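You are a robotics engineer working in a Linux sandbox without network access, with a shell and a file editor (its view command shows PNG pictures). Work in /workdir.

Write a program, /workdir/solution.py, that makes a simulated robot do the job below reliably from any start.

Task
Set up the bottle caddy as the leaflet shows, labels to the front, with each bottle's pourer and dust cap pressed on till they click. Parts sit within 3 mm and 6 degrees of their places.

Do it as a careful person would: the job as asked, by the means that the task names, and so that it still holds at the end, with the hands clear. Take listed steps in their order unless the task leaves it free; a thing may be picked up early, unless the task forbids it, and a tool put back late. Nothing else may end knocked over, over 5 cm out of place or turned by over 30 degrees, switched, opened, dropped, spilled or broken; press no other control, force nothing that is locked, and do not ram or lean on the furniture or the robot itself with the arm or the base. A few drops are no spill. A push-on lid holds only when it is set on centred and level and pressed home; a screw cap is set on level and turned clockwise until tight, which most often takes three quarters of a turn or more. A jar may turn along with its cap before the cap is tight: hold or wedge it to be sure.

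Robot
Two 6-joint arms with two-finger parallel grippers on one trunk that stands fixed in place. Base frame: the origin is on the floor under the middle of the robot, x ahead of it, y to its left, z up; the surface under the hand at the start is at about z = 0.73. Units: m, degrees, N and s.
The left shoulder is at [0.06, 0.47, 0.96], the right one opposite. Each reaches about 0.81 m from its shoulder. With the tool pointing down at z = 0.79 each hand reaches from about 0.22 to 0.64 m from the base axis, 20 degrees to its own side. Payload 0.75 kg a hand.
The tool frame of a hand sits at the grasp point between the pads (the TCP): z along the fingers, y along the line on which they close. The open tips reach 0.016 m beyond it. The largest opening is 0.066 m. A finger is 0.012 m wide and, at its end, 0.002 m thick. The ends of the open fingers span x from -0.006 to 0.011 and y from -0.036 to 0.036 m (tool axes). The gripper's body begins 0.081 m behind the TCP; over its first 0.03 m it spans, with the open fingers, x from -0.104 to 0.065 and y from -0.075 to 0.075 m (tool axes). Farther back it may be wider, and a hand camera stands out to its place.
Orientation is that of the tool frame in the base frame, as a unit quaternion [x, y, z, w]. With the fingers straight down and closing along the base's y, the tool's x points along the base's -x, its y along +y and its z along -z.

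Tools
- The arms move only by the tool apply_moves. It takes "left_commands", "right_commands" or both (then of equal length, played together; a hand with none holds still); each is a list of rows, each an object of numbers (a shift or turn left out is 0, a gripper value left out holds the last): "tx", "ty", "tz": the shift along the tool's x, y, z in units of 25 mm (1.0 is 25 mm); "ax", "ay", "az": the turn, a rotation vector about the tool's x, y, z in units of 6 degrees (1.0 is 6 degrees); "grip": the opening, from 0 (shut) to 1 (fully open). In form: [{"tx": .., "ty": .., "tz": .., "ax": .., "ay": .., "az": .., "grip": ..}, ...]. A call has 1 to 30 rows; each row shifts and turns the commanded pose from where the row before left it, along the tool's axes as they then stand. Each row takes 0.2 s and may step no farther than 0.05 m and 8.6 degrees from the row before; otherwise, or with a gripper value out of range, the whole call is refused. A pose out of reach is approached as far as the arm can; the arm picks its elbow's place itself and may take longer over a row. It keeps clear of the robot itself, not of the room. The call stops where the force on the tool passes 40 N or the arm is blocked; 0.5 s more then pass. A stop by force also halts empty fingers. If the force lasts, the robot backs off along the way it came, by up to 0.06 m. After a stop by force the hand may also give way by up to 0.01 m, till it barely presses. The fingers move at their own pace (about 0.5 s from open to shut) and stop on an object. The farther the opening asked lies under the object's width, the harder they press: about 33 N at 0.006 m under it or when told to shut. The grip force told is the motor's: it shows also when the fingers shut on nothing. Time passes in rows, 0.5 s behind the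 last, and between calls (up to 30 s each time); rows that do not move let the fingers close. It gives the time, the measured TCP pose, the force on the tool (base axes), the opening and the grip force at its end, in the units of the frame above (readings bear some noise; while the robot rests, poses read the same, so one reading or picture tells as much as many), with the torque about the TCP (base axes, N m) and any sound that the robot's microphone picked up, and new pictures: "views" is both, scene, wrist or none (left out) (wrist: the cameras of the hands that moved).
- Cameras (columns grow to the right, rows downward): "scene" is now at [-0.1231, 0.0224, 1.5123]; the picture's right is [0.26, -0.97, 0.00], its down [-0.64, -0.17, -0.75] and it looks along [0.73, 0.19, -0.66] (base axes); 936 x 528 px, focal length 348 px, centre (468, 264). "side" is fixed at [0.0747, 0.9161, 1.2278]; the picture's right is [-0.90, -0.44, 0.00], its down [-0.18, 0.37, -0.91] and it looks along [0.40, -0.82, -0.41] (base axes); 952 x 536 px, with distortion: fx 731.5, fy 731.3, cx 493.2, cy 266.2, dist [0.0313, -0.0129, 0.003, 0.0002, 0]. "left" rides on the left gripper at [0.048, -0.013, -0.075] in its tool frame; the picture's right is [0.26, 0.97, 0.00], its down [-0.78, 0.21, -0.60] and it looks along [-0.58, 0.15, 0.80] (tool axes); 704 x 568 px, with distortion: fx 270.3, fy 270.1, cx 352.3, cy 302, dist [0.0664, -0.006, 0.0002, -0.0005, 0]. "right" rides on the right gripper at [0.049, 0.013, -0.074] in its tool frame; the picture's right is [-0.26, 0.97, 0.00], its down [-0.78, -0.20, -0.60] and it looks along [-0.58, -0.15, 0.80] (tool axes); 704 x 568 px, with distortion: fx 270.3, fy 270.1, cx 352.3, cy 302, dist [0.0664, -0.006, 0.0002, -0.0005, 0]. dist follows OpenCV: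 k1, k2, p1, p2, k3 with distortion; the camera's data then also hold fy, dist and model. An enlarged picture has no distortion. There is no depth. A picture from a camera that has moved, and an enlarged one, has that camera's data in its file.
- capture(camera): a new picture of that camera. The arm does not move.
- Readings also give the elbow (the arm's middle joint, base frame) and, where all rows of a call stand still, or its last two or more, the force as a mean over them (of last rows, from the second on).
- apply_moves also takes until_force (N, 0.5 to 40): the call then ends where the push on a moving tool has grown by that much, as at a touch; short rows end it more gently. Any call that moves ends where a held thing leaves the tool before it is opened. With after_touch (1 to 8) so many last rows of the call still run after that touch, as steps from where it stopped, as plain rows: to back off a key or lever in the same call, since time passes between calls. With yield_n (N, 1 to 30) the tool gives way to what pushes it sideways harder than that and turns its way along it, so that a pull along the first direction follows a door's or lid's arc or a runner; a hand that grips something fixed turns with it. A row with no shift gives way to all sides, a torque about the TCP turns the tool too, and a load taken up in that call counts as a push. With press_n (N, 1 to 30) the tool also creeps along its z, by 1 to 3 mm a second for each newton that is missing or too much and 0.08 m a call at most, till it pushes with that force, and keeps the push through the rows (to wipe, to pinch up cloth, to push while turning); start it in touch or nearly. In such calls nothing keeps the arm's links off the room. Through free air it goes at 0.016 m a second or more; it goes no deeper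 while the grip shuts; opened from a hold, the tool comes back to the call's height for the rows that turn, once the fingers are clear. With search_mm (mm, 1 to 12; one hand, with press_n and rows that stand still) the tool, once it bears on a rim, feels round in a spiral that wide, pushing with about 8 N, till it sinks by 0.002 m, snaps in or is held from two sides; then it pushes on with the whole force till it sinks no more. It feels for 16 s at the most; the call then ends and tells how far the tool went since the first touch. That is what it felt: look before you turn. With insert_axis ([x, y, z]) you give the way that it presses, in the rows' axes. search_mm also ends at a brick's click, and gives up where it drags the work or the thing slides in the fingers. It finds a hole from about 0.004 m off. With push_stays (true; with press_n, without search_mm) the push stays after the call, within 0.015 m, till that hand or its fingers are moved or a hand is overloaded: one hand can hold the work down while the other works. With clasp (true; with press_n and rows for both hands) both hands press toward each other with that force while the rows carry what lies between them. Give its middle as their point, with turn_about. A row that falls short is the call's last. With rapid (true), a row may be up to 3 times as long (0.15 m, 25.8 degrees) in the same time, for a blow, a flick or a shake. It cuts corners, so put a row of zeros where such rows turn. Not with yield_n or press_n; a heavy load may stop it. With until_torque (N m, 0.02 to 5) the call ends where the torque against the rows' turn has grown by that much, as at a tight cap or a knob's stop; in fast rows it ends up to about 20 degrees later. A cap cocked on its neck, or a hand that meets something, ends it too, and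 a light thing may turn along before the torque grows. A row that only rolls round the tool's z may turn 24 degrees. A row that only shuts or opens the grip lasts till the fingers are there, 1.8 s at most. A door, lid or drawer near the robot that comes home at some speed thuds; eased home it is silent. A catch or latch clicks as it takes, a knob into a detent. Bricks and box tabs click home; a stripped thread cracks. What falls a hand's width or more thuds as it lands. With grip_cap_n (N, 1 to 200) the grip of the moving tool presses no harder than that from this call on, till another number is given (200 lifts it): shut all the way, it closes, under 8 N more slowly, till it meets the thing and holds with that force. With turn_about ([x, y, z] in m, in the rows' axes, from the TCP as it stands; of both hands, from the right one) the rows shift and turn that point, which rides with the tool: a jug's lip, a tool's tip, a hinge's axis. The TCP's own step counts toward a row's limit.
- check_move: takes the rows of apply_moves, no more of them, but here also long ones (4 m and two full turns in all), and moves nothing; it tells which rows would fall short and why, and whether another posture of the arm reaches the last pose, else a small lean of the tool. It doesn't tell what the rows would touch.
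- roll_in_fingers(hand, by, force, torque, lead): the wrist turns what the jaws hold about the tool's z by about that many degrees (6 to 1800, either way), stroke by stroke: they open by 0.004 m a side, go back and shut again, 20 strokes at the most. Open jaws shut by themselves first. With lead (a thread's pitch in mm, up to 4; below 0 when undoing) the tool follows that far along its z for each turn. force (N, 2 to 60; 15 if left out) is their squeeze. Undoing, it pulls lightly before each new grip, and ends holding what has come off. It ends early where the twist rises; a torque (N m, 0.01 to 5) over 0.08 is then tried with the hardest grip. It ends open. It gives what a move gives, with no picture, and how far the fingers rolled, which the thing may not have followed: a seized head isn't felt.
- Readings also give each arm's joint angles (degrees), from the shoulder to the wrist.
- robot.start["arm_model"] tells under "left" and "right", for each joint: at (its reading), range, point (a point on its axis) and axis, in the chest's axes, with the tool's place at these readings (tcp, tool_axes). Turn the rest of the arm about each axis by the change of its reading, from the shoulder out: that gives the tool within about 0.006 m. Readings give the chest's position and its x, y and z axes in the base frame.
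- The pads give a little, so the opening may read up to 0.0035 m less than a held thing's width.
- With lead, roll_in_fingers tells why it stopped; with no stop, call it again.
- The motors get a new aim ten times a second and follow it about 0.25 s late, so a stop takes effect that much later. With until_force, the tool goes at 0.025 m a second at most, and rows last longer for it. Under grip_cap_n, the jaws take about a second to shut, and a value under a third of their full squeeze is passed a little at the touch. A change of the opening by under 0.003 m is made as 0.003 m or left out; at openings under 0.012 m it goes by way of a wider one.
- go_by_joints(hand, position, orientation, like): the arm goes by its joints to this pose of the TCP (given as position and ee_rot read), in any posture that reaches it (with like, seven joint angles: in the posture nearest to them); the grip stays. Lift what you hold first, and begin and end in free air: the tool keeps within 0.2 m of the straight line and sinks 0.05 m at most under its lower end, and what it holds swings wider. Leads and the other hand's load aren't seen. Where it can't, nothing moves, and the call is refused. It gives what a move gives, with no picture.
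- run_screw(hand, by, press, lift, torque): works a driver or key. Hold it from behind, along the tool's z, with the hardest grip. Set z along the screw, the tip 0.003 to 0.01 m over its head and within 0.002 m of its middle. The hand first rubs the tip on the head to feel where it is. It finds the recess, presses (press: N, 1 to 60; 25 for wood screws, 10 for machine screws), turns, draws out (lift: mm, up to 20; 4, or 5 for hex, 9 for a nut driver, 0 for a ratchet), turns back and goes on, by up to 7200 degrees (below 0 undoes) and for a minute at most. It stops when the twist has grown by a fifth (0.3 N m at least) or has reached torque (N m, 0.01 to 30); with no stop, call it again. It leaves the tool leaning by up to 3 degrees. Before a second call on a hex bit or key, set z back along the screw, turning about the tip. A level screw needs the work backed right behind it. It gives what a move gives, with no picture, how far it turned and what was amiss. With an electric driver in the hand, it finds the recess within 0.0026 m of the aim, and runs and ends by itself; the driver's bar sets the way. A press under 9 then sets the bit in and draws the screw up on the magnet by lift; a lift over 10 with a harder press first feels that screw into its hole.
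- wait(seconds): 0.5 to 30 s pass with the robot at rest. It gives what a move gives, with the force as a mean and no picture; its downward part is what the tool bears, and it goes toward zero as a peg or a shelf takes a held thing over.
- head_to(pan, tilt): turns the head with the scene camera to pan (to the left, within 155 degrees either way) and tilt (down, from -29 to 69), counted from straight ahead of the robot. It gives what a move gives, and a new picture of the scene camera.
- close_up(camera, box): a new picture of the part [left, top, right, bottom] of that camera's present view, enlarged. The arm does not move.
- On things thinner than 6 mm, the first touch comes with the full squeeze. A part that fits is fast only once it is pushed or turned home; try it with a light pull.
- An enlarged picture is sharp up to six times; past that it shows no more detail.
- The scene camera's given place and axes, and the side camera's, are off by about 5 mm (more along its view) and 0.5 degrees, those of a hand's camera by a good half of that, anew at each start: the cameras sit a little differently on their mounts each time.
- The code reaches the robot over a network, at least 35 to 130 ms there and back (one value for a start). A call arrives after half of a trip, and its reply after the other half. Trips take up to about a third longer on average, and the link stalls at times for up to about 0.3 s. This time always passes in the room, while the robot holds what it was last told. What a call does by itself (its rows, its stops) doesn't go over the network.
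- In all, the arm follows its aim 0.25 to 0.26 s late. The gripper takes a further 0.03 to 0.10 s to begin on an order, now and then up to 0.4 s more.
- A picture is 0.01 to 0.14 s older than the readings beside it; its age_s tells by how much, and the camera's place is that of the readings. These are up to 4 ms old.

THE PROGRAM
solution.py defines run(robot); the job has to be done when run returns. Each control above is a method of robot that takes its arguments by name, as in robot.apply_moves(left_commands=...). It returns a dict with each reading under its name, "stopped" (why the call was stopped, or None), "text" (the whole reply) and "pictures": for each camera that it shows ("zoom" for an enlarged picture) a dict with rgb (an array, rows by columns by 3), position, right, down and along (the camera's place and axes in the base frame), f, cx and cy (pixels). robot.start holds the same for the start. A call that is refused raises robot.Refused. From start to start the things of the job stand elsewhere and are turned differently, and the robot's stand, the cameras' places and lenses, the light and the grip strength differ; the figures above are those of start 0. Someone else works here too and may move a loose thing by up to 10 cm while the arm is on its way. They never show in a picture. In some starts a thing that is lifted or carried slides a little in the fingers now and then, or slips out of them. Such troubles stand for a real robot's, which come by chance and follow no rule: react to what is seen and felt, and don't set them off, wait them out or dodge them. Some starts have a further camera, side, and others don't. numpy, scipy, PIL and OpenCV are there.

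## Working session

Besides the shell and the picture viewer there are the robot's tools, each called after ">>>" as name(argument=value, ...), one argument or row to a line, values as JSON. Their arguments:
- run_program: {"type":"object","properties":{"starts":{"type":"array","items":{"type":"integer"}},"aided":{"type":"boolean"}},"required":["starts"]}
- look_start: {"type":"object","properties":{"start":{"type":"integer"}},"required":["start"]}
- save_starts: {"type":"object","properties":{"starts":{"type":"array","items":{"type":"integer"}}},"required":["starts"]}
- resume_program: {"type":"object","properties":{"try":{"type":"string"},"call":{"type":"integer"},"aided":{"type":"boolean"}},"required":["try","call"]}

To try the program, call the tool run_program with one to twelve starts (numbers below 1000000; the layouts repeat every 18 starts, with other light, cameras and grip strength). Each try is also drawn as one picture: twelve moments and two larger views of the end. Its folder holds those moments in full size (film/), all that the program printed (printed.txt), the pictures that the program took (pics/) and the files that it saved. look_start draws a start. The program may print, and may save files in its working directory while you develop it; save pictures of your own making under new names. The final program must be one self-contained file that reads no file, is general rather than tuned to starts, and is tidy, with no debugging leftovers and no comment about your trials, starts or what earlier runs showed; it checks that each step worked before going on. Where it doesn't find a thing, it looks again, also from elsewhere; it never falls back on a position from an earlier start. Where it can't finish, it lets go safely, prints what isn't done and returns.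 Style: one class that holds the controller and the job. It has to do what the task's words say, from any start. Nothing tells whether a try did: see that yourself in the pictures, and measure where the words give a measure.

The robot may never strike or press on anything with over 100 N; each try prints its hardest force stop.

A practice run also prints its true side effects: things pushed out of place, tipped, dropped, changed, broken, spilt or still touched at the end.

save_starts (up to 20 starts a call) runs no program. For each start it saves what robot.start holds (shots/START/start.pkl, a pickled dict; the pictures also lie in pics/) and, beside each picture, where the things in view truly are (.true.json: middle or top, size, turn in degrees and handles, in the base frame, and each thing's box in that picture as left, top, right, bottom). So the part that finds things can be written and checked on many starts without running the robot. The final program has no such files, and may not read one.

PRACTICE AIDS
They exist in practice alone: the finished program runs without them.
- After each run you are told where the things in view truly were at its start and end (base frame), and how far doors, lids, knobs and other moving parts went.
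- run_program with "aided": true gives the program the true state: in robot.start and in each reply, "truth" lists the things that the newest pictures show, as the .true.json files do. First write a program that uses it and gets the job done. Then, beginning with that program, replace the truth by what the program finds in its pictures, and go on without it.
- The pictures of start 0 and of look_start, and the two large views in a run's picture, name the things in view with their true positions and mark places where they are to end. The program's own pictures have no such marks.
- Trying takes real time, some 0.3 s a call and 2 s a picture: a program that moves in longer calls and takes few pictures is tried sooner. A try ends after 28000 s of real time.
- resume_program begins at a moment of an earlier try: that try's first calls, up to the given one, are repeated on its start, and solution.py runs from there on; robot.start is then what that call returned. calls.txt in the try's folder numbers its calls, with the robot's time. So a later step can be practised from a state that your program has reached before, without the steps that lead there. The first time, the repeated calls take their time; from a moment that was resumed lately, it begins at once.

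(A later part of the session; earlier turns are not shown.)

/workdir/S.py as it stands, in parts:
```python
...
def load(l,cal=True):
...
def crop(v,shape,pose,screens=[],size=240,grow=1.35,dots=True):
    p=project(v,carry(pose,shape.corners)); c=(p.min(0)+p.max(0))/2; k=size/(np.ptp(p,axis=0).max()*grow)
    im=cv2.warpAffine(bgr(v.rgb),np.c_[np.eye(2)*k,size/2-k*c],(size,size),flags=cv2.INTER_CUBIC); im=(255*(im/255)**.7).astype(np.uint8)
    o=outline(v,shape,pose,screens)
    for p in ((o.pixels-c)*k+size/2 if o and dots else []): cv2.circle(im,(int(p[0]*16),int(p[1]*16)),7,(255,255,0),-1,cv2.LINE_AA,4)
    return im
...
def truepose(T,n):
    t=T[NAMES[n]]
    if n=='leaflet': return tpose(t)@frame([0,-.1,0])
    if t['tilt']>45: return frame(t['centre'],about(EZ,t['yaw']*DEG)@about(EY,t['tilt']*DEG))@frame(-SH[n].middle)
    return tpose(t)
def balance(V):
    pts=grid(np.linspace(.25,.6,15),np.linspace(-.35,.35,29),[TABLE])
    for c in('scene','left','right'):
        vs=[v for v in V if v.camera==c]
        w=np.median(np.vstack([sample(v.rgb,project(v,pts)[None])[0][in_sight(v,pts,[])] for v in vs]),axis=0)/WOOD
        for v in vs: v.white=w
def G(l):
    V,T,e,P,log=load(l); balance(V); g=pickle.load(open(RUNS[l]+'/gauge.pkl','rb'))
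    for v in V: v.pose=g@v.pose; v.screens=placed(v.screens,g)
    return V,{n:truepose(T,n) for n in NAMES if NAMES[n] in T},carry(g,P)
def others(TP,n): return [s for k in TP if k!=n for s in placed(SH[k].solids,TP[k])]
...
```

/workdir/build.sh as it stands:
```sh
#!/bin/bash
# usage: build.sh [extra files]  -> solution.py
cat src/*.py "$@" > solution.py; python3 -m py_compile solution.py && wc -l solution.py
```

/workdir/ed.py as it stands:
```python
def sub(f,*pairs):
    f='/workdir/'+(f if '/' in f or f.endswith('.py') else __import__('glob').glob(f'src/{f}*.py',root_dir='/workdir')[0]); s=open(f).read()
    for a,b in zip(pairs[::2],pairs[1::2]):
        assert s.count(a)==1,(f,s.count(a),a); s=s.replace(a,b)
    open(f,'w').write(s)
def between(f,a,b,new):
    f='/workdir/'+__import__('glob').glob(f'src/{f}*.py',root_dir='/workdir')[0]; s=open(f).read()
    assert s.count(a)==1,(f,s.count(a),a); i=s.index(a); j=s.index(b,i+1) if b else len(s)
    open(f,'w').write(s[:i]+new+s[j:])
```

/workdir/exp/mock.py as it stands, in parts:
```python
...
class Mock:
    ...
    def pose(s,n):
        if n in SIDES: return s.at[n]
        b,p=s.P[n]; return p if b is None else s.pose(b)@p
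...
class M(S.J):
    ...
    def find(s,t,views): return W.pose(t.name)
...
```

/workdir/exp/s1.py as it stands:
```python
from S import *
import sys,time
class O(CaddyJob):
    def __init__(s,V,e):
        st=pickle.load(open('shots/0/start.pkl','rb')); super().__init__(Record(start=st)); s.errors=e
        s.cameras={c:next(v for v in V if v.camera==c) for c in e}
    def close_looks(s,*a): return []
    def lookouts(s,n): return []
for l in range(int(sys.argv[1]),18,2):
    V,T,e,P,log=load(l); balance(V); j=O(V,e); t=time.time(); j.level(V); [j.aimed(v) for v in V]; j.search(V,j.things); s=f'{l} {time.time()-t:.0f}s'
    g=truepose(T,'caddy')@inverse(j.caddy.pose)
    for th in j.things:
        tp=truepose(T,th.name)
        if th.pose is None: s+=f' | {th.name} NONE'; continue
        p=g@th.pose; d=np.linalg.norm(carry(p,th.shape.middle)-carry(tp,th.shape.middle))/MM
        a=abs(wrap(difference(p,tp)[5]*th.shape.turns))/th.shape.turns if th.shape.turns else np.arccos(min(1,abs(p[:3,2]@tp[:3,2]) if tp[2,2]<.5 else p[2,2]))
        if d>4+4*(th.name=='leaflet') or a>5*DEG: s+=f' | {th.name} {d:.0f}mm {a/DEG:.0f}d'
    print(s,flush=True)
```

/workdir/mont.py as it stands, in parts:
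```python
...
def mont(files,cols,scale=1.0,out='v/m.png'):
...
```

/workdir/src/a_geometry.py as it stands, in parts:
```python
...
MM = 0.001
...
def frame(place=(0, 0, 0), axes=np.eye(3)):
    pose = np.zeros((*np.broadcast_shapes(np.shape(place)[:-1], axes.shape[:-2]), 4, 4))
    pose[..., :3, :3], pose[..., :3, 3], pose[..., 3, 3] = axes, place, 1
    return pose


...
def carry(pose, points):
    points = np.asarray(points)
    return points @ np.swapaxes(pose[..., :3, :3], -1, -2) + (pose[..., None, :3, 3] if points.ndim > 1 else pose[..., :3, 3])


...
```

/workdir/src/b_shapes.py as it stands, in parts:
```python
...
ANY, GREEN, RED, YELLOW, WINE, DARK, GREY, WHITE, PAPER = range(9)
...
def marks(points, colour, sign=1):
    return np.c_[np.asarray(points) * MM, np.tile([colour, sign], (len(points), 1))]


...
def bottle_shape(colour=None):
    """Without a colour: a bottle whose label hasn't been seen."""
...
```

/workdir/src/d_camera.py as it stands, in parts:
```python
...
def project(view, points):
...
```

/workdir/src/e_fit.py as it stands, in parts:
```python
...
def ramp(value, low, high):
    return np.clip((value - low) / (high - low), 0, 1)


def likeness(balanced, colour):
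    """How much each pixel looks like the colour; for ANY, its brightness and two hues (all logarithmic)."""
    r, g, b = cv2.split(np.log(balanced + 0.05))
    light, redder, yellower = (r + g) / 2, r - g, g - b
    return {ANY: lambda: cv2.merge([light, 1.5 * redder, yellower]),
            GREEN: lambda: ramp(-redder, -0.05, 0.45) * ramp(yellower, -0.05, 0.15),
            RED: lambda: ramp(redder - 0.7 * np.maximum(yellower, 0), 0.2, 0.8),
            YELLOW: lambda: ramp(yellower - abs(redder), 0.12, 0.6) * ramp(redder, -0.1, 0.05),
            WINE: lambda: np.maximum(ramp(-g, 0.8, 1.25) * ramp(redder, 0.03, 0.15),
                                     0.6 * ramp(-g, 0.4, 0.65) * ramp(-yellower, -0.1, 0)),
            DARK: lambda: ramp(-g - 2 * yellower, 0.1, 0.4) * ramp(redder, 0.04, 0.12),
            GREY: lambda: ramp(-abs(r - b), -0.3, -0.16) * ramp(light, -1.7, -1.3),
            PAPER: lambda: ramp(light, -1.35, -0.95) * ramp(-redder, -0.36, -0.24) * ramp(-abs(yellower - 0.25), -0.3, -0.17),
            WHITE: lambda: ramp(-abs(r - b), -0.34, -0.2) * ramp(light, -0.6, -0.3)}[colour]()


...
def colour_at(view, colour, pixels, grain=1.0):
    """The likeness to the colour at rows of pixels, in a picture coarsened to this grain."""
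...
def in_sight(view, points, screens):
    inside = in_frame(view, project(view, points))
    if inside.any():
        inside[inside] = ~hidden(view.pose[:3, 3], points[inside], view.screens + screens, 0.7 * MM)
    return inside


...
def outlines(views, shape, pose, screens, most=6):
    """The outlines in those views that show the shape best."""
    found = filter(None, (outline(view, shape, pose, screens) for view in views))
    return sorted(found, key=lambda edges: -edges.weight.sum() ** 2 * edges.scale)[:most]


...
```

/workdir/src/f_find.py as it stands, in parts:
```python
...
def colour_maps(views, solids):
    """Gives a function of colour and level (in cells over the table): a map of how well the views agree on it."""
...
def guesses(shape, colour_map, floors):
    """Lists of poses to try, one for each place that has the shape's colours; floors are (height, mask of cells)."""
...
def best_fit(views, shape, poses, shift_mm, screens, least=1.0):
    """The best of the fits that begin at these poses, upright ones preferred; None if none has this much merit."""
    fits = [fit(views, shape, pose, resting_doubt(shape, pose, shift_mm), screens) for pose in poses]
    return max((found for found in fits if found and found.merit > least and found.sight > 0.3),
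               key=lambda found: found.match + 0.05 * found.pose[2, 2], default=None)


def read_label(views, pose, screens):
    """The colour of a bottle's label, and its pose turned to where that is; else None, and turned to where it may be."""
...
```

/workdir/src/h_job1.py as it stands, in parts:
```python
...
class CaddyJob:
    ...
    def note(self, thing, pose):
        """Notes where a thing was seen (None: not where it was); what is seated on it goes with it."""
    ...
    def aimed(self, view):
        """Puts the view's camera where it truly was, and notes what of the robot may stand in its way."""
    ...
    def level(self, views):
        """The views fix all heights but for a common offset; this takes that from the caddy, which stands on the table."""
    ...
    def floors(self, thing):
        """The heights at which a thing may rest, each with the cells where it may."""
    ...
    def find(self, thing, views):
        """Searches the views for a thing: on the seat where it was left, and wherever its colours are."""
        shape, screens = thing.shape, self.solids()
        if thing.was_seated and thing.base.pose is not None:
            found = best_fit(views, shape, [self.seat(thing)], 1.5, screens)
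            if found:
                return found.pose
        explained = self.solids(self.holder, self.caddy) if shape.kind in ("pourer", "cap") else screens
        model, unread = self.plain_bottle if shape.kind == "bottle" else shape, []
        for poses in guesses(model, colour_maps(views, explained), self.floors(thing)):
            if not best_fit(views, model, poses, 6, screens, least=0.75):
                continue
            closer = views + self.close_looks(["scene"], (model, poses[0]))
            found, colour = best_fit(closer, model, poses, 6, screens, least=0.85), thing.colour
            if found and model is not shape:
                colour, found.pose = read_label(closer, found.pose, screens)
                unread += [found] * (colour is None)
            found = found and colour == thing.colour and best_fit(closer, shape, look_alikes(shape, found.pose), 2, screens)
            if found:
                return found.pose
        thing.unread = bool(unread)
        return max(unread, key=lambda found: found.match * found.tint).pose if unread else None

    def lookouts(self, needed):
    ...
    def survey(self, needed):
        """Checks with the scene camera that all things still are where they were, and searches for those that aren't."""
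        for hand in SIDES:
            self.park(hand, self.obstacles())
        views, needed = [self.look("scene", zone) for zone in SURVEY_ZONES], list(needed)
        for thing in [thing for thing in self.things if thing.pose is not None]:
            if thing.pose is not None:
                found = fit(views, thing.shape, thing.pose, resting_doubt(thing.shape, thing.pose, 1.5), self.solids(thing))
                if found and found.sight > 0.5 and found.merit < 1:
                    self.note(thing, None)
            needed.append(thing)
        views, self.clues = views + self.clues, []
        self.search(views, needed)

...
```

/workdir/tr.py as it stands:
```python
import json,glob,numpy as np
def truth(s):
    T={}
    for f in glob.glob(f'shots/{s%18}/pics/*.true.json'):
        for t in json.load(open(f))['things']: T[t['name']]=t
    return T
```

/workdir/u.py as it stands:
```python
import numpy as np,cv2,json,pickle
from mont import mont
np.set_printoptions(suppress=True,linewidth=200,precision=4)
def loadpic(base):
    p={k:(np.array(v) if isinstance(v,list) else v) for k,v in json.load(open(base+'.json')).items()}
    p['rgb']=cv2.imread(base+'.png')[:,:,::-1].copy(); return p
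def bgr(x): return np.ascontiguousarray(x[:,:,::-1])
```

```bash
cd /workdir && cat > exp/s4.py <<'E'
from S import *
import sys,time,S
exec(open('exp/s1.py').read().split('for l in range')[0])
_r=S.read_label
def rl(v,p,s):
    c,q=_r(v,p,s); print('   read',np.round(p[:3,3]/MM),round(p[2,2],1),c); return c,q
S.read_label=rl
_b=S.best_fit
def bf(views,shape,poses,*a,**k):
    r=_b(views,shape,poses,*a,**k)
    if shape.kind=='bottle' and (r or shape.turns==1) and k.get('least')!=.75: print('   fit',shape.turns,r and (np.round(r.pose[:3,3]/MM),round(r.match,2),round(r.tint,2),round(r.sight,2)))
    return r
S.best_fit=bf
for l in eval(sys.argv[1]):
    V,T,e,P,log=load(l); balance(V); j=O(V,e); j.level(V); [j.aimed(v) for v in V]
    for th in j.things[:6]:
        t=time.time(); print(l,th.name,np.round(truepose(T,th.name)[:3,3]/MM)); j.note(th,j.find(th,V)); print('  ->',th.pose is not None and np.round(th.pose[:3,3]/MM),th.unread,round(time.time()-t),'s')
E
(./py exp/s4.py "[1,5]" > /tmp/a1 & ./py exp/s4.py "[4]" > /tmp/a2; wait); cat /tmp/a1 /tmp/a2 | sed 's/np.float64//g'
```

```text
1 leaflet [673.  41. 730.]
  -> [672.  39. 732.] False 3 s
1 caddy [521.  17. 730.]
  -> [519.  16. 730.] False 5 s
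1 holder [ 494. -194.  730.]
  -> [ 493. -196.  730.] False 2 s
1 green bottle [650. 317. 730.]
   fit 4 (array([428., 229., 730.]), (0.47), (0.84), 1.0)
   read [428. 229. 730.] 1.0 2
   fit 4 (array([650., 315., 730.]), (0.49), (0.7), 1.0)
   read [650. 315. 730.] 1.0 None
   fit 4 (array([565., 279., 729.]), (0.5), (0.71), 1.0)
   read [565. 279. 729.] 1.0 3
   fit 4 (array([429., 229., 730.]), (0.48), (0.78), 1.0)
   read [429. 229. 730.] 1.0 2
   fit 4 (array([430., 230., 730.]), (0.47), (0.84), 1.0)
   read [430. 230. 730.] 1.0 2
   fit 4 (array([513., 711., 753.]), (0.38), (0.97), 1.0)
   read [513. 711. 753.] 0.0 None
  -> [513. 711. 753.] True 30 s
1 red bottle [429. 230. 730.]
   fit 4 (array([428., 229., 730.]), (0.47), (0.84), 1.0)
   read [428. 229. 730.] 1.0 2
   fit 1 (array([430., 229., 730.]), (0.49), (0.74), 1.0)
  -> [430. 229. 730.] False 4 s
1 yellow bottle [564. 280. 730.]
   fit 4 (array([650., 315., 730.]), (0.49), (0.7), 1.0)
   read [650. 315. 730.] 1.0 None
   fit 4 (array([565., 279., 729.]), (0.5), (0.71), 1.0)
   read [565. 279. 729.] 1.0 3
   fit 1 (array([565., 278., 729.]), (0.62), (0.67), 1.0)
  -> [565. 278. 729.] False 6 s
5 leaflet [670.  46. 730.]
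  -> [672.  48. 733.] False 3 s
5 caddy [474.  31. 730.]
  -> [478.  33. 730.] False 5 s
5 holder [ 492. -198.  730.]
  -> [ 496. -196.  729.] False 2 s
5 green bottle [517. 391. 730.]
   fit 4 (array([433., 239., 729.]), (0.5), (0.89), 1.0)
   read [433. 239. 729.] 1.0 2
   fit 4 (array([547., 250., 730.]), (0.55), (0.77), 1.0)
   read [547. 250. 730.] 1.0 3
   fit 4 (array([513., 650., 731.]), (0.41), (0.88), 1.0)
   read [513. 650. 731.] 1.0 None
   fit 4 (array([519., 393., 730.]), (0.51), (0.68), 1.0)
   read [519. 393. 730.] 1.0 None
   fit 4 (array([548., 250., 730.]), (0.57), (0.9), 1.0)
   read [548. 250. 730.] 1.0 3
   fit 4 (array([432., 239., 730.]), (0.48), (0.89), 1.0)
   read [432. 239. 730.] 1.0 2
   fit 4 (array([519., 393., 730.]), (0.49), (0.68), 1.0)
   read [519. 393. 730.] 1.0 None
  -> [513. 650. 731.] True 37 s
5 red bottle [429. 237. 730.]
   fit 4 (array([433., 239., 729.]), (0.5), (0.89), 1.0)
   read [433. 239. 729.] 1.0 2
   fit 1 (array([432., 239., 729.]), (0.57), (0.9), 1.0)
  -> [432. 239. 729.] False 4 s
5 yellow bottle [545. 248. 730.]
   fit 4 (array([547., 250., 730.]), (0.55), (0.78), 1.0)
   read [547. 250. 730.] 1.0 3
   fit 1 (array([548., 250., 730.]), (0.62), (0.79), 1.0)
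  -> [548. 250. 730.] False 4 s
4 leaflet [667. 142. 730.]
  -> [670. 140. 732.] False 2 s
4 caddy [509. 159. 730.]
  -> [513. 158. 730.] False 5 s
4 holder [497. -74. 730.]
  -> [502. -75. 729.] False 2 s
4 green bottle [577. 484. 730.]
   fit 4 (array([354., 350., 729.]), (0.56), (0.98), 1.0)
   read [354. 350. 729.] 1.0 None
   fit 4 (array([580., 483., 730.]), (0.46), (0.92), 1.0)
   read [580. 483. 730.] 1.0 None
   fit 4 (array([354., 351., 729.]), (0.5), (0.98), 1.0)
   read [354. 351. 729.] 1.0 None
   fit 4 (array([580., 484., 730.]), (0.47), (0.89), 1.0)
   read [580. 484. 730.] 1.0 None
   fit 4 (array([354., 351., 729.]), (0.57), (0.96), 1.0)
   read [354. 351. 729.] 1.0 None
   fit 4 (array([463., 427., 730.]), (0.55), (0.62), 1.0)
   read [463. 427. 730.] 1.0 3
   fit 4 (array([354., 351., 730.]), (0.54), (0.98), 1.0)
   read [354. 351. 730.] 1.0 None
  -> [354. 351. 729.] True 34 s
4 red bottle [352. 352. 730.]
   fit 4 (array([580., 483., 730.]), (0.46), (0.92), 1.0)
   read [580. 483. 730.] 1.0 None
   fit 4 (array([580., 484., 730.]), (0.47), (0.89), 1.0)
   read [580. 484. 730.] 1.0 None
   fit 4 (array([463., 427., 730.]), (0.55), (0.62), 1.0)
   read [463. 427. 730.] 1.0 3
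   fit 4 (array([580., 484., 730.]), (0.47), (0.89), 1.0)
   read [580. 484. 730.] 1.0 1
  -> [580. 483. 730.] True 30 s
4 yellow bottle [460. 428. 730.]
   fit 4 (array([463., 427., 730.]), (0.55), (0.62), 1.0)
   read [463. 427. 730.] 1.0 3
   fit 1 (array([463., 426., 730.]), (0.61), (0.44), 1.0)
  -> [463. 426. 730.] False 3 s
```

```bash
cd /workdir && cat > /tmp/t.py <<'E'
from S import *
ims=[]
for l,p in((1,[513,680,730]),(5,[513,650,731])):
    V,TP,P=G(l); sh=bottle_shape(); pose=frame(np.array(p)*MM)
    ims+=[crop(e.view,sh,pose,[],300,2.5) for e in outlines(V,sh,pose,[],4)]
mont(ims,4,1,'v/a.png')
E
./py /tmp/t.py
```

```text
(no output)
```

View /workdir/v/a.png

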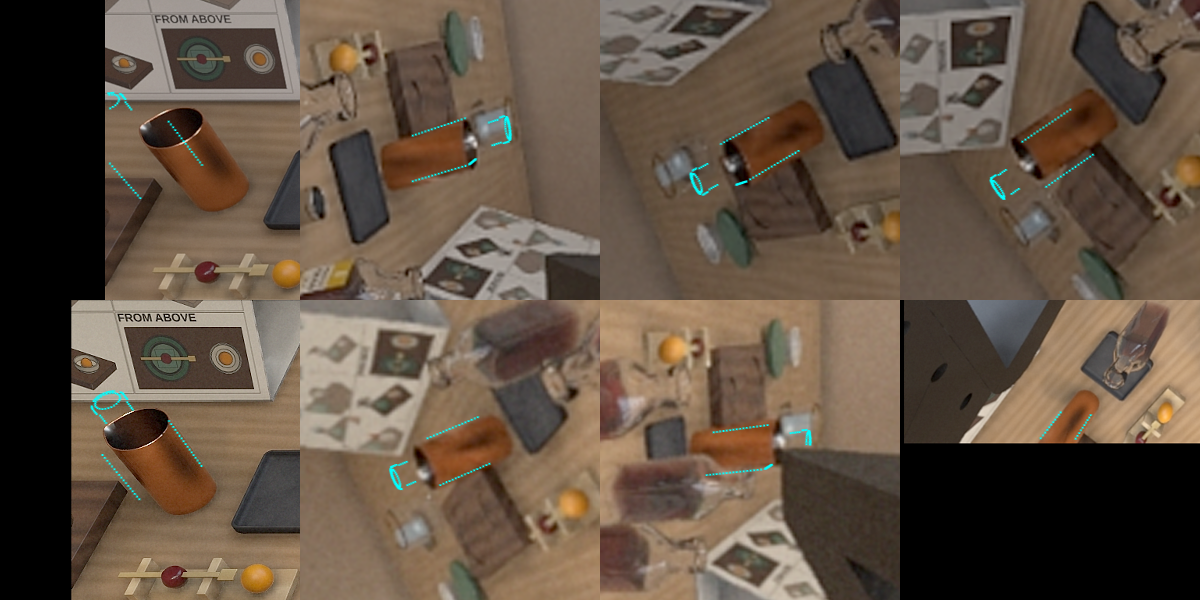

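```bash
cd /workdir && cat > /tmp/t.py <<'E'
from S import *
sh=bottle_shape()
def vals(V,pose,scr):
    out=[]
    for e in outlines(V,sh,pose,scr,6):
        v=e.view; p=carry(pose,sh.marks[sh.marks[:,4]>0,:3]); ok=in_sight(v,p,scr)
        if ok.any(): out.append(colour_at(v,ANY,project(v,p[ok])[None],2)[0])
    return np.vstack(out)/(1,1.5,1)
for l in (1,5,4,9,12,16):
    V,TP,P=G(l)
    print(l,*[np.percentile(vals(V,TP[n],others(TP,n))[:,2],[10,50,90]).round(2) for n in TP if 'bottle' in n], *([np.percentile(vals(V,frame([.513,.655 if l==5 else .68,.73]),[])[:,2],[10,50,90]).round(2)] if l in(1,5) else []))
E
./py /tmp/t.py
```

```text
1 [0.04 0.11 0.31] [-0.04  0.13  0.25] [0.07 0.16 0.96] [0.28 0.57 0.75]
5 [0.04 0.09 0.17] [-0.08  0.08  0.2 ] [-0.01  0.1   0.24] [0.42 0.65 0.75]
4 [0.02 0.06 0.18] [0.01 0.05 0.17] [0.02 0.13 0.68]
9 [0.06 0.15 0.25] [0.01 0.12 0.24] [-0.    0.1   0.18]
12 [0.01 0.12 0.32] [-0.    0.04  0.13] [0.03 0.13 0.77]
16 [0.03 0.11 0.25] [-0.04  0.1   0.23] [0.04 0.1  0.26]
```

```bash
cd /workdir && cat > /tmp/e.py <<'E'
from ed import *
sub('e_',"ramp(-g, 0.8, 1.25) * ramp(redder, 0.03, 0.15),","ramp(-g, 0.8, 1.25) * ramp(redder, 0.03, 0.15) * ramp(-yellower, -0.55, -0.35),")
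sub('h_',"""        model, unread = self.plain_bottle if shape.kind == "bottle" else shape, []
        for poses in guesses(model, colour_maps(views, explained), self.floors(thing)):
            if not best_fit(views, model, poses, 6, screens, least=0.75):
                continue
""","""        model, bottles = self.plain_bottle if shape.kind == "bottle" else shape, []
        for poses in guesses(model, colour_maps(views, explained), self.floors(thing)):
            known = any(np.linalg.norm(carry(poses[0] - other.pose, shape.middle)[:2]) < 35 * MM for other in bottles)
            if known or not best_fit(views, model, poses, 6, screens, least=0.75):
                continue
""","""                colour, found.pose = read_label(closer, found.pose, screens)
                unread += [found] * (colour is None)
""","""                colour, found.pose = read_label(closer, found.pose, screens)
                bottles += [Record(pose=found.pose, match=found.match, colour=colour)] * int(found.merit > 1)
""","""        thing.unread = bool(unread)
        return max(unread, key=lambda found: found.match * found.tint).pose if unread else None
""","""        unread = max((other for other in bottles if not other.colour), key=lambda other: other.match, default=None)
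        thing.unread = bool(unread)
        return unread and unread.pose
""","""        self.note(thing, None)
        thing.clicked = thing.was_seated = False
""","""        self.note(thing, None)
        thing.clicked = thing.was_seated = thing.unread = False
""")
E
./py /tmp/e.py; (timeout 575 ./py exp/s1.py 0 & timeout 575 ./py exp/s1.py 1; wait) 2>&1 | cut -c1-300
```

```text
1 77s | green bottle 1mm 43d
0 85s | red bottle 2mm 7d
2 68s
3 81s | green bottle 1mm 6d
5 74s
4 81s | green bottle 265mm 97d | red bottle 258mm 97d | green pourer 4mm 0d
7 58s | small measure 4mm 0d | red cap 4mm 1d
6 58s
9 59s
8 63s
11 57s
10 71s
13 66s | green bottle 2mm 39d
12 60s
15 50s
14 61s | yellow cap 4mm 0d
```

```bash
cd /workdir && ./py exp/mock.py "[4]" 0 0 && ./build.sh exp/dev.py && rm -rf runs/014_*
```

```text
4 OK 351 calls 0 setbacks 0 faults 12 s
1793 solution.py
```

>>> run_program(
  starts=[108,109,111,112,113,116,119,121],
  aided=true,
)

```text
start 108: the program ran to its end; ended at 1204 s after 774 calls; force stops 0; side effects: none; picture: runs/015_start108/film.png
truly, at the start (base frame, m): bottle caddy middle [0.448, 0.142, 0.748], turned 60.0 degrees; square vermouth bottle middle [0.602, 0.471, 0.794], turned -88.0 degrees; square red bitter bottle middle [0.444, 0.417, 0.794], turned -142.0 degrees; square pimento dram bottle middle [0.557, 0.353, 0.794], turned -61.0 degrees; large thimble measure middle [0.349, 0.409, 0.75], turned 94.0 degrees; small thimble measure middle [0.613, 0.151, 0.745], turned -15.0 degrees; green pourer middle [0.544, -0.088, 0.774], turned -94.0 degrees; green dust cap middle [0.644, -0.192, 0.742], turned -79.0 degrees; red pourer middle [0.604, -0.092, 0.774], turned -94.0 degrees; red dust cap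 middle [0.405, -0.064, 0.737], turned 116.0 degrees; yellow pourer middle [0.484, -0.084, 0.774], turned -94.0 degrees; yellow dust cap middle [0.422, -0.188, 0.742], turned -112.0 degrees; pourer holder middle [0.544, -0.088, 0.742], turned -94.0 degrees
truly, at the end (base frame, m): bottle caddy middle [0.448, 0.142, 0.748], turned 60.0 degrees; square vermouth bottle middle [0.395, 0.051, 0.804], turned 58.0 degrees; square red bitter bottle middle [0.43, 0.111, 0.804], turned 60.0 degrees; square pimento dram bottle middle [0.466, 0.172, 0.804], turned 60.0 degrees; large thimble measure middle [0.483, 0.232, 0.774], turned 178.0 degrees; small thimble measure middle [0.532, 0.252, 0.769], turned -7.0 degrees; green pourer middle [0.395, 0.051, 0.884], turned -82.0 degrees; green dust cap middle [0.395, 0.051, 0.916], turned -48.0 degrees; red pourer middle [0.43, 0.111, 0.884], turned -43.0 degrees; red dust cap middle [0.43, 0.111, 0.916], turned -135.0 degrees; yellow pourer middle [0.466, 0.172, 0.884], turned -35.0 degrees; yellow dust cap middle [0.466, 0.172, 0.916], turned -80.0 degrees; green mailer left wall top middle [0.255, -0.603, 0.731], turned to 0.0 degrees (shut 90.0, open 0.0); green mailer left inner wall middle [0.255, -0.573, 0.731], turned to 0.0 degrees (shut 90.0, open 0.0); green mailer left outer wall middle [0.255, -0.634, 0.731], turned to -0.0 degrees (shut 90.0, open 0.0); green mailer left front ear middle [0.17, -0.639, 0.731], turned to -0.0 degrees (shut 90.0, open 0.0)
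truly, parts that move: green mailer left wall top turns from 90 (shut) to 0 (open) degrees: 0 at the start, 0 to 0 on the way, 0 at the end; green mailer left inner wall turns from 90 (shut) to 0 (open) degrees: 0 at the start, 0 to 0 on the way, 0 at the end; green mailer left outer wall turns from 90 (shut) to 0 (open) degrees: -0 at the start, -0 to -0 on the way, -0 at the end; green mailer left back ear turns from 90 (shut) to 0 (open) degrees: 0 at the start, 0 to 0 on the way, 0 at the end; green mailer left front ear turns from 90 (shut) to 0 (open) degrees: -0 at the start, -0 to -0 on the way, -0 at the end; green mailer left lid wing turns from 90 (shut) to 0 (open) degrees: 0 at the start, 0 to 0 on the way, 0 at the end
Trying again: the green bottle isn't where it was.
Trying again: the green bottle isn't where it was.
Trying again: the caddy isn't where it was.
Trying again: the caddy isn't where it was.
Trying again: the green bottle isn't where it was.
Trying again: the small measure isn't where it was.
The caddy is set up.
calls 774 sim 1203.4 real 1445 cpu 154

start 109: the program ran to its end; ended at 1234 s after 771 calls; force stops 0; side effects: none; picture: runs/015_start109/film.png
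truly, at the start (base frame, m): bottle caddy middle [0.521, 0.017, 0.748], turned -60.0 degrees; square vermouth bottle middle [0.65, 0.317, 0.794], turned -90.0 degrees; square red bitter bottle middle [0.429, 0.23, 0.794], turned -112.0 degrees; square pimento dram bottle middle [0.564, 0.28, 0.794], turned -71.0 degrees; large thimble measure middle [0.274, 0.051, 0.75], turned 93.0 degrees; small thimble measure middle [0.497, 0.359, 0.745], turned -121.0 degrees; green pourer middle [0.494, -0.194, 0.774], turned -89.0 degrees; green dust cap middle [0.63, -0.22, 0.742], turned -113.0 degrees; red pourer middle [0.554, -0.193, 0.774], turned -89.0 degrees; red dust cap middle [0.348, -0.252, 0.742], turned -117.0 degrees; yellow pourer middle [0.434, -0.195, 0.774], turned -89.0 degrees; yellow dust cap middle [0.584, -0.3, 0.742], turned -117.0 degrees; pourer holder middle [0.494, -0.194, 0.742], turned -89.0 degrees
truly, at the end (base frame, m): bottle caddy middle [0.521, 0.017, 0.748], turned -60.0 degrees; square vermouth bottle middle [0.468, 0.108, 0.804], turned -60.0 degrees; square red bitter bottle middle [0.504, 0.048, 0.804], turned -60.0 degrees; square pimento dram bottle middle [0.538, -0.012, 0.804], turned -60.0 degrees; large thimble measure middle [0.583, -0.057, 0.774], turned 31.0 degrees; small thimble measure middle [0.576, -0.109, 0.769], turned -139.0 degrees; green pourer middle [0.468, 0.108, 0.884], turned -46.0 degrees; green dust cap middle [0.468, 0.108, 0.916], turned -66.0 degrees; red pourer middle [0.504, 0.048, 0.884], turned -106.0 degrees; red dust cap middle [0.504, 0.048, 0.916], turned -6.0 degrees; yellow pourer middle [0.538, -0.012, 0.884], turned -178.0 degrees; yellow dust cap middle [0.538, -0.012, 0.916], turned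 -46.0 degrees; green mailer left inner wall middle [0.255, -0.673, 0.731], turned to 0.0 degrees (shut 90.0, open 0.0); green mailer left wall top middle [0.255, -0.703, 0.731], turned to 0.0 degrees (shut 90.0, open 0.0); cherry pick middle [0.395, 0.589, 0.753], turned -90.0 degrees; green mailer left outer wall middle [0.255, -0.734, 0.731], turned to -0.0 degrees (shut 90.0, open 0.0)
truly, parts that move: green mailer left inner wall turns from 90 (shut) to 0 (open) degrees: 0 at the start, 0 to 0 on the way, 0 at the end; green mailer left wall top turns from 90 (shut) to 0 (open) degrees: 0 at the start, 0 to 0 on the way, 0 at the end; green mailer left outer wall turns from 90 (shut) to 0 (open) degrees: -0 at the start, -0 to -0 on the way, -0 at the end; green mailer left front ear turns from 90 (shut) to 0 (open) degrees: -0 at the start, -0 to -0 on the way, -0 at the end; green mailer left back ear turns from 90 (shut) to 0 (open) degrees: 0 at the start, 0 to 0 on the way, 0 at the end; green mailer left lid wing turns from 90 (shut) to 0 (open) degrees: 0 at the start, 0 to 0 on the way, 0 at the end
Trying again: the small measure isn't where it was.
Trying again: the caddy isn't where it was.
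The caddy is set up.
calls 771 sim 1233.8 real 1450 cpu 147

start 111: the program ran to its end; ended at 1061 s after 646 calls; force stops 0; side effects: none; picture: runs/015_start111/film.png
truly, at the start (base frame, m): bottle caddy middle [0.513, 0.041, 0.748], turned -94.0 degrees; square vermouth bottle middle [0.51, 0.39, 0.794], turned -129.0 degrees; square red bitter bottle middle [0.49, 0.291, 0.794], turned -96.0 degrees; square pimento dram bottle middle [0.58, 0.307, 0.794], turned -112.0 degrees; large thimble measure middle [0.339, 0.146, 0.75], turned 175.0 degrees; small thimble measure middle [0.391, -0.05, 0.745], turned -131.0 degrees; green pourer middle [0.483, -0.166, 0.774], turned -88.0 degrees; green dust cap middle [0.63, -0.219, 0.737], turned -169.0 degrees; red pourer middle [0.543, -0.164, 0.774], turned -88.0 degrees; red dust cap middle [0.354, -0.214, 0.742], turned -107.0 degrees; yellow pourer middle [0.423, -0.169, 0.774], turned -88.0 degrees; yellow dust cap middle [0.469, -0.251, 0.737], turned 106.0 degrees; pourer holder middle [0.483, -0.166, 0.742], turned -88.0 degrees
truly, at the end (base frame, m): bottle caddy middle [0.513, 0.041, 0.748], turned -94.0 degrees; square vermouth bottle middle [0.52, 0.145, 0.804], turned -95.0 degrees; square red bitter bottle middle [0.516, 0.075, 0.804], turned -94.0 degrees; square pimento dram bottle middle [0.51, 0.007, 0.804], turned -94.0 degrees; large thimble measure middle [0.523, -0.054, 0.774], turned 180.0 degrees; small thimble measure middle [0.489, -0.094, 0.769], turned -134.0 degrees; green pourer middle [0.52, 0.145, 0.884], turned -26.0 degrees; green dust cap middle [0.52, 0.145, 0.916], turned -130.0 degrees; red pourer middle [0.516, 0.075, 0.884],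 turned -7.0 degrees; red dust cap middle [0.516, 0.075, 0.916], turned -16.0 degrees; yellow pourer middle [0.51, 0.007, 0.884], turned 148.0 degrees; yellow dust cap middle [0.51, 0.007, 0.916], turned -179.0 degrees; green mailer left inner wall middle [0.255, -0.673, 0.731], turned to 0.0 degrees (shut 90.0, open 0.0); green mailer left wall top middle [0.255, -0.703, 0.731], turned to 0.0 degrees (shut 90.0, open 0.0); cherry pick middle [0.395, 0.589, 0.753], turned -90.0 degrees; green mailer left outer wall middle [0.255, -0.734, 0.731], turned to -0.0 degrees (shut 90.0, open 0.0)
truly, parts that move: green mailer left inner wall turns from 90 (shut) to 0 (open) degrees: 0 at the start, 0 to 0 on the way, 0 at the end; green mailer left wall top turns from 90 (shut) to 0 (open) degrees: 0 at the start, 0 to 0 on the way, 0 at the end; green mailer left outer wall turns from 90 (shut) to 0 (open) degrees: -0 at the start, -0 to -0 on the way, -0 at the end; green mailer left front ear turns from 90 (shut) to 0 (open) degrees: -0 at the start, -0 to -0 on the way, -0 at the end
The caddy is set up.
calls 646 sim 1060.3 real 1313 cpu 127

start 112: the program ran to its end; ended at 1374 s after 848 calls; force stops 0; side effects: none; picture: runs/015_start112/film.png
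truly, at the start (base frame, m): bottle caddy middle [0.509, 0.159, 0.748], turned -92.0 degrees; square vermouth bottle middle [0.577, 0.484, 0.794], turned -124.0 degrees; square red bitter bottle middle [0.352, 0.352, 0.794], turned 143.0 degrees; square pimento dram bottle middle [0.46, 0.428, 0.794], turned -18.0 degrees; large thimble measure middle [0.61, 0.086, 0.75], turned 39.0 degrees; small thimble measure middle [0.624, 0.287, 0.745], turned -94.0 degrees; green pourer middle [0.497, -0.074, 0.774], turned -82.0 degrees; green dust cap middle [0.56, -0.158, 0.737], turned 163.0 degrees; red pourer middle [0.557, -0.065, 0.774], turned -82.0 degrees; red dust cap middle [0.505, -0.214, 0.742], turned -116.0 degrees; yellow pourer middle [0.438, -0.082, 0.774], turned -82.0 degrees; yellow dust cap middle [0.631, -0.091, 0.742], turned -114.0 degrees; pourer holder middle [0.497, -0.074, 0.742], turned -82.0 degrees
truly, at the end (base frame, m): bottle caddy middle [0.51, 0.159, 0.748], turned -92.0 degrees; square vermouth bottle middle [0.515, 0.263, 0.804], turned -92.0 degrees; square red bitter bottle middle [0.512, 0.193, 0.804], turned -92.0 degrees; square pimento dram bottle middle [0.509, 0.124, 0.804], turned -92.0 degrees; large thimble measure middle [0.522, 0.064, 0.774], turned -62.0 degrees; small thimble measure middle [0.488, 0.023, 0.769], turned -76.0 degrees; green pourer middle [0.515, 0.263, 0.884], turned -18.0 degrees; green dust cap middle [0.515, 0.263, 0.916], turned 51.0 degrees; red pourer middle [0.512, 0.193, 0.884], turned -13.0 degrees; red dust cap middle [0.512, 0.193, 0.916], turned -55.0 degrees; yellow pourer middle [0.509, 0.124, 0.884], turned -40.0 degrees; yellow dust cap middle [0.509, 0.124, 0.916], turned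 -103.0 degrees; green mailer left inner wall middle [0.255, -0.573, 0.731], turned to 0.0 degrees (shut 90.0, open 0.0); green mailer left wall top middle [0.255, -0.603, 0.731], turned to 0.0 degrees (shut 90.0, open 0.0); green mailer left outer wall middle [0.255, -0.634, 0.731], turned to -0.0 degrees (shut 90.0, open 0.0); green mailer left front ear middle [0.17, -0.639, 0.731], turned to -0.0 degrees (shut 90.0, open 0.0)
truly, parts that move: green mailer left inner wall turns from 90 (shut) to 0 (open) degrees: 0 at the start, 0 to 0 on the way, 0 at the end; green mailer left wall top turns from 90 (shut) to 0 (open) degrees: 0 at the start, 0 to 0 on the way, 0 at the end; green mailer left outer wall turns from 90 (shut) to 0 (open) degrees: -0 at the start, -0 to -0 on the way, -0 at the end; green mailer left back ear turns from 90 (shut) to 0 (open) degrees: 0 at the start, 0 to 0 on the way, 0 at the end; green mailer left front ear turns from 90 (shut) to 0 (open) degrees: -0 at the start, -0 to -0 on the way, -0 at the end; green mailer left lid wing turns from 90 (shut) to 0 (open) degrees: 0 at the start, 0 to 0 on the way, 0 at the end
Trying again: the large measure isn't where it was.
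Trying again: the large measure isn't where it was.
Trying again: the large measure isn't where it was.
Trying again: the large measure isn't where it was.
Trying again: the large measure isn't where it was.
The caddy is set up.
calls 848 sim 1373.4 real 1550 cpu 158

start 113: the program ran to its end; ended at 1238 s after 773 calls; force stops 0; side effects: none; picture: runs/015_start113/film.png
truly, at the start (base frame, m): bottle caddy middle [0.474, 0.031, 0.748], turned -87.0 degrees; square vermouth bottle middle [0.516, 0.391, 0.794], turned 115.0 degrees; square red bitter bottle middle [0.429, 0.238, 0.794], turned 104.0 degrees; square pimento dram bottle middle [0.545, 0.249, 0.794], turned -125.0 degrees; large thimble measure middle [0.429, 0.319, 0.75], turned 34.0 degrees; small thimble measure middle [0.584, 0.016, 0.745], turned 38.0 degrees; green pourer middle [0.492, -0.197, 0.774], turned -82.0 degrees; green dust cap middle [0.683, -0.255, 0.742], turned -118.0 degrees; red pourer middle [0.552, -0.189, 0.774], turned -82.0 degrees; red dust cap middle [0.384, -0.129, 0.742], turned -83.0 degrees; yellow pourer middle [0.433, -0.206, 0.774], turned -82.0 degrees; yellow dust cap middle [0.633, -0.271, 0.742], turned -98.0 degrees; pourer holder middle [0.492, -0.197, 0.742], turned -82.0 degrees
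truly, at the end (base frame, m): bottle caddy middle [0.474, 0.031, 0.748], turned -87.0 degrees; square vermouth bottle middle [0.468, 0.135, 0.804], turned -87.0 degrees; square red bitter bottle middle [0.472, 0.066, 0.804], turned -88.0 degrees; square pimento dram bottle middle [0.475, -0.004, 0.804], turned -87.0 degrees; large thimble measure middle [0.496, -0.063, 0.774], turned -70.0 degrees; small thimble measure middle [0.466, -0.106, 0.769], turned -28.0 degrees; green pourer middle [0.468, 0.135, 0.884], turned -29.0 degrees; green dust cap middle [0.468, 0.135, 0.916], turned -57.0 degrees; red pourer middle [0.472, 0.066, 0.884], turned -69.0 degrees; red dust cap middle [0.472, 0.066, 0.916], turned -67.0 degrees; yellow pourer middle [0.475, -0.004, 0.884], turned -19.0 degrees; yellow dust cap middle [0.475, -0.004, 0.916], turned -81.0 degrees; green mailer left inner wall middle [0.255, -0.673, 0.731], turned to 0.0 degrees (shut 90.0, open 0.0); cherry pick middle [0.395, 0.589, 0.753], turned -90.0 degrees; green mailer left wall top middle [0.255, -0.703, 0.731], turned to 0.0 degrees (shut 90.0, open 0.0); kumquat middle [0.395, 0.52, 0.751], turned -90.0 degrees
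truly, parts that move: green mailer left inner wall turns from 90 (shut) to 0 (open) degrees: 0 at the start, 0 to 0 on the way, 0 at the end; green mailer left wall top turns from 90 (shut) to 0 (open) degrees: 0 at the start, 0 to 0 on the way, 0 at the end; green mailer left outer wall turns from 90 (shut) to 0 (open) degrees: -0 at the start, -0 to -0 on the way, -0 at the end; green mailer left front ear turns from 90 (shut) to 0 (open) degrees: -0 at the start, -0 to -0 on the way, -0 at the end
Trying again: the caddy isn't where it was.
Trying again: the caddy isn't where it was.
Trying again: the green cap isn't where it was.
The caddy is set up.
calls 773 sim 1238.0 real 1473 cpu 163

start 116: the program ran to its end; ended at 1762 s after 1007 calls; force stops 0; side effects: none; picture: runs/015_start116/film.png
truly, at the start (base frame, m): bottle caddy middle [0.561, -0.031, 0.748], turned -88.0 degrees; square vermouth bottle middle [0.659, 0.247, 0.794], turned 148.0 degrees; square red bitter bottle middle [0.408, 0.071, 0.794], turned 134.0 degrees; square pimento dram bottle middle [0.562, 0.215, 0.794], turned -129.0 degrees; large thimble measure middle [0.316, 0.029, 0.75], turned 31.0 degrees; small thimble measure middle [0.316, -0.12, 0.745], turned -138.0 degrees; green pourer middle [0.527, -0.266, 0.774], turned -102.0 degrees; green dust cap middle [0.591, -0.397, 0.742], turned -65.0 degrees; red pourer middle [0.585, -0.278, 0.774], turned -102.0 degrees; red dust cap middle [0.471, -0.354, 0.742], turned -83.0 degrees; yellow pourer middle [0.468, -0.253, 0.774], turned -102.0 degrees; yellow dust cap middle [0.397, -0.339, 0.742], turned -53.0 degrees; pourer holder middle [0.527, -0.266, 0.742], turned -102.0 degrees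; kumquat middle [0.395, 0.42, 0.751], turned -90.0 degrees; leaflet middle [0.757, -0.144, 0.863], turned -96.0 degrees
truly, at the end (base frame, m): bottle caddy middle [0.561, -0.031, 0.748], turned -88.0 degrees; square vermouth bottle middle [0.556, 0.075, 0.804], turned -87.0 degrees; square red bitter bottle middle [0.559, 0.003, 0.804], turned -88.0 degrees; square pimento dram bottle middle [0.561, -0.065, 0.804], turned -88.0 degrees; large thimble measure middle [0.58, -0.126, 0.774], turned -33.0 degrees; small thimble measure middle [0.55, -0.169, 0.769], turned -175.0 degrees; green pourer middle [0.556, 0.075, 0.884], turned 2.0 degrees; green dust cap middle [0.556, 0.075, 0.916], turned 61.0 degrees; red pourer middle [0.559, 0.003, 0.884], turned -147.0 degrees; red dust cap middle [0.559, 0.003, 0.916], turned 41.0 degrees; yellow pourer middle [0.561, -0.065, 0.884], turned 64.0 degrees; yellow dust cap middle [0.561, -0.065, 0.916], turned -166.0 degrees; cherry pick middle [0.395, 0.489, 0.753], turned -90.0 degrees; green mailer left inner wall middle [0.255, -0.773, 0.731], turned to 0.0 degrees (shut 90.0, open 0.0); garnish rest middle [0.395, 0.465, 0.743], turned -90.0 degrees; kumquat middle [0.395, 0.42, 0.751], turned -90.0 degrees
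truly, parts that move: green mailer left inner wall turns from 90 (shut) to 0 (open) degrees: 0 at the start, 0 to 0 on the way, 0 at the end; green mailer left wall top turns from 90 (shut) to 0 (open) degrees: 0 at the start, 0 to 0 on the way, 0 at the end; green mailer left outer wall turns from 90 (shut) to 0 (open) degrees: -0 at the start, -0 to -0 on the way, -0 at the end; green mailer left front ear turns from 90 (shut) to 0 (open) degrees: -0 at the start, -0 to -0 on the way, -0 at the end
Trying again: the green bottle isn't where it was.
Trying again: the red cap isn't where it was.
The caddy is set up.
calls 1007 sim 1761.8 real 1907 cpu 265

start 119: the program ran to its end; ended at 1266 s after 811 calls; force stops 0; side effects: none; picture: runs/015_start119/film.png
truly, at the start (base frame, m): bottle caddy middle [0.57, 0.028, 0.748], turned -88.0 degrees; square vermouth bottle middle [0.56, 0.381, 0.794], turned -64.0 degrees; square red bitter bottle middle [0.47, 0.303, 0.794], turned -76.0 degrees; square pimento dram bottle middle [0.587, 0.263, 0.794], turned -67.0 degrees; large thimble measure middle [0.468, 0.127, 0.75], turned -91.0 degrees; small thimble measure middle [0.357, 0.185, 0.745], turned -22.0 degrees; green pourer middle [0.512, -0.201, 0.774], turned -90.0 degrees; green dust cap middle [0.698, -0.239, 0.742], turned -109.0 degrees; red pourer middle [0.572, -0.201, 0.774], turned -90.0 degrees; red dust cap middle [0.632, -0.237, 0.742], turned -56.0 degrees; yellow pourer middle [0.452, -0.201, 0.774], turned -90.0 degrees; yellow dust cap middle [0.486, -0.143, 0.742], turned -66.0 degrees; pourer holder middle [0.512, -0.201, 0.742], turned -90.0 degrees
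truly, at the end (base frame, m): bottle caddy middle [0.57, 0.028, 0.748], turned -88.0 degrees; square vermouth bottle middle [0.566, 0.132, 0.804], turned -88.0 degrees; square red bitter bottle middle [0.569, 0.063, 0.804], turned -88.0 degrees; square pimento dram bottle middle [0.57, -0.008, 0.804], turned -87.0 degrees; large thimble measure middle [0.589, -0.067, 0.774], turned 138.0 degrees; small thimble measure middle [0.558, -0.109, 0.769], turned -66.0 degrees; green pourer middle [0.566, 0.132, 0.884], turned -33.0 degrees; green dust cap middle [0.566, 0.132, 0.916], turned -109.0 degrees; red pourer middle [0.569, 0.063, 0.884], turned 8.0 degrees; red dust cap middle [0.569, 0.063, 0.916], turned 54.0 degrees; yellow pourer middle [0.57, -0.008, 0.884], turned -3.0 degrees; yellow dust cap middle [0.57, -0.008, 0.916], turned 8.0 degrees; green mailer left inner wall middle [0.305, -0.673, 0.731], turned to 0.0 degrees (shut 90.0, open 0.0); green mailer left wall top middle [0.305, -0.703, 0.731], turned to 0.0 degrees (shut 90.0, open 0.0); green mailer left front ear middle [0.22, -0.739, 0.731], turned to -0.0 degrees (shut 90.0, open 0.0); green mailer left outer wall middle [0.305, -0.734, 0.731], turned to -0.0 degrees (shut 90.0, open 0.0)
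truly, parts that move: green mailer left inner wall turns from 90 (shut) to 0 (open) degrees: 0 at the start, 0 to 0 on the way, 0 at the end; green mailer left wall top turns from 90 (shut) to 0 (open) degrees: 0 at the start, 0 to 0 on the way, 0 at the end; green mailer left front ear turns from 90 (shut) to 0 (open) degrees: -0 at the start, -0 to -0 on the way, -0 at the end; green mailer left outer wall turns from 90 (shut) to 0 (open) degrees: -0 at the start, -0 to -0 on the way, -0 at the end
The caddy is set up.
calls 811 sim 1265.1 real 1444 cpu 128

start 121: the program ran to its end; ended at 1167 s after 707 calls; force stops 0; side effects: none; picture: runs/015_start121/film.png
truly, at the start (base frame, m): bottle caddy middle [0.521, -0.064, 0.748], turned -94.0 degrees; square vermouth bottle middle [0.568, 0.313, 0.794], turned 177.0 degrees; square red bitter bottle middle [0.385, 0.192, 0.794], turned -115.0 degrees; square pimento dram bottle middle [0.501, 0.177, 0.794], turned -76.0 degrees; large thimble measure middle [0.412, 0.092, 0.75], turned -40.0 degrees; small thimble measure middle [0.609, -0.067, 0.745], turned 82.0 degrees; green pourer middle [0.486, -0.311, 0.774], turned -89.0 degrees; green dust cap middle [0.543, -0.363, 0.742], turned -62.0 degrees; red pourer middle [0.546, -0.31, 0.774], turned -89.0 degrees; red dust cap middle [0.331, -0.293, 0.742], turned -109.0 degrees; yellow pourer middle [0.426, -0.312, 0.774], turned -89.0 degrees; yellow dust cap middle [0.407, -0.251, 0.737], turned 46.0 degrees; pourer holder middle [0.486, -0.311, 0.742], turned -89.0 degrees
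truly, at the end (base frame, m): bottle caddy middle [0.521, -0.064, 0.748], turned -94.0 degrees; square vermouth bottle middle [0.529, 0.04, 0.804], turned -94.0 degrees; square red bitter bottle middle [0.523, -0.028, 0.804], turned -95.0 degrees; square pimento dram bottle middle [0.518, -0.099, 0.804], turned -94.0 degrees; large thimble measure middle [0.53, -0.159, 0.774], turned -18.0 degrees; small thimble measure middle [0.495, -0.198, 0.769], turned 160.0 degrees; green pourer middle [0.529, 0.04, 0.884], turned -16.0 degrees; green dust cap middle [0.529, 0.04, 0.916], turned -63.0 degrees; red pourer middle [0.523, -0.028, 0.884], turned 57.0 degrees; red dust cap middle [0.523, -0.028, 0.916], turned 15.0 degrees; yellow pourer middle [0.518, -0.099, 0.884], turned -124.0 degrees; yellow dust cap middle [0.518, -0.099, 0.916], turned -75.0 degrees; cherry pick middle [0.395, 0.489, 0.753], turned -90.0 degrees; green mailer left inner wall middle [0.255, -0.773, 0.731], turned to 0.0 degrees (shut 90.0, open 0.0); garnish rest middle [0.395, 0.465, 0.743], turned -90.0 degrees; green mailer left wall top middle [0.255, -0.803, 0.731], turned to 0.0 degrees (shut 90.0, open 0.0)
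truly, parts that move: green mailer left inner wall turns from 90 (shut) to 0 (open) degrees: 0 at the start, 0 to 0 on the way, 0 at the end; green mailer left wall top turns from 90 (shut) to 0 (open) degrees: 0 at the start, 0 to 0 on the way, 0 at the end; green mailer left outer wall turns from 90 (shut) to 0 (open) degrees: -0 at the start, -0 to -0 on the way, -0 at the end; green mailer left front ear turns from 90 (shut) to 0 (open) degrees: -0 at the start, -0 to -0 on the way, -0 at the end
Trying again: the large measure isn't where it was.
The caddy is set up.
calls 707 sim 1166.7 real 1362 cpu 127
```

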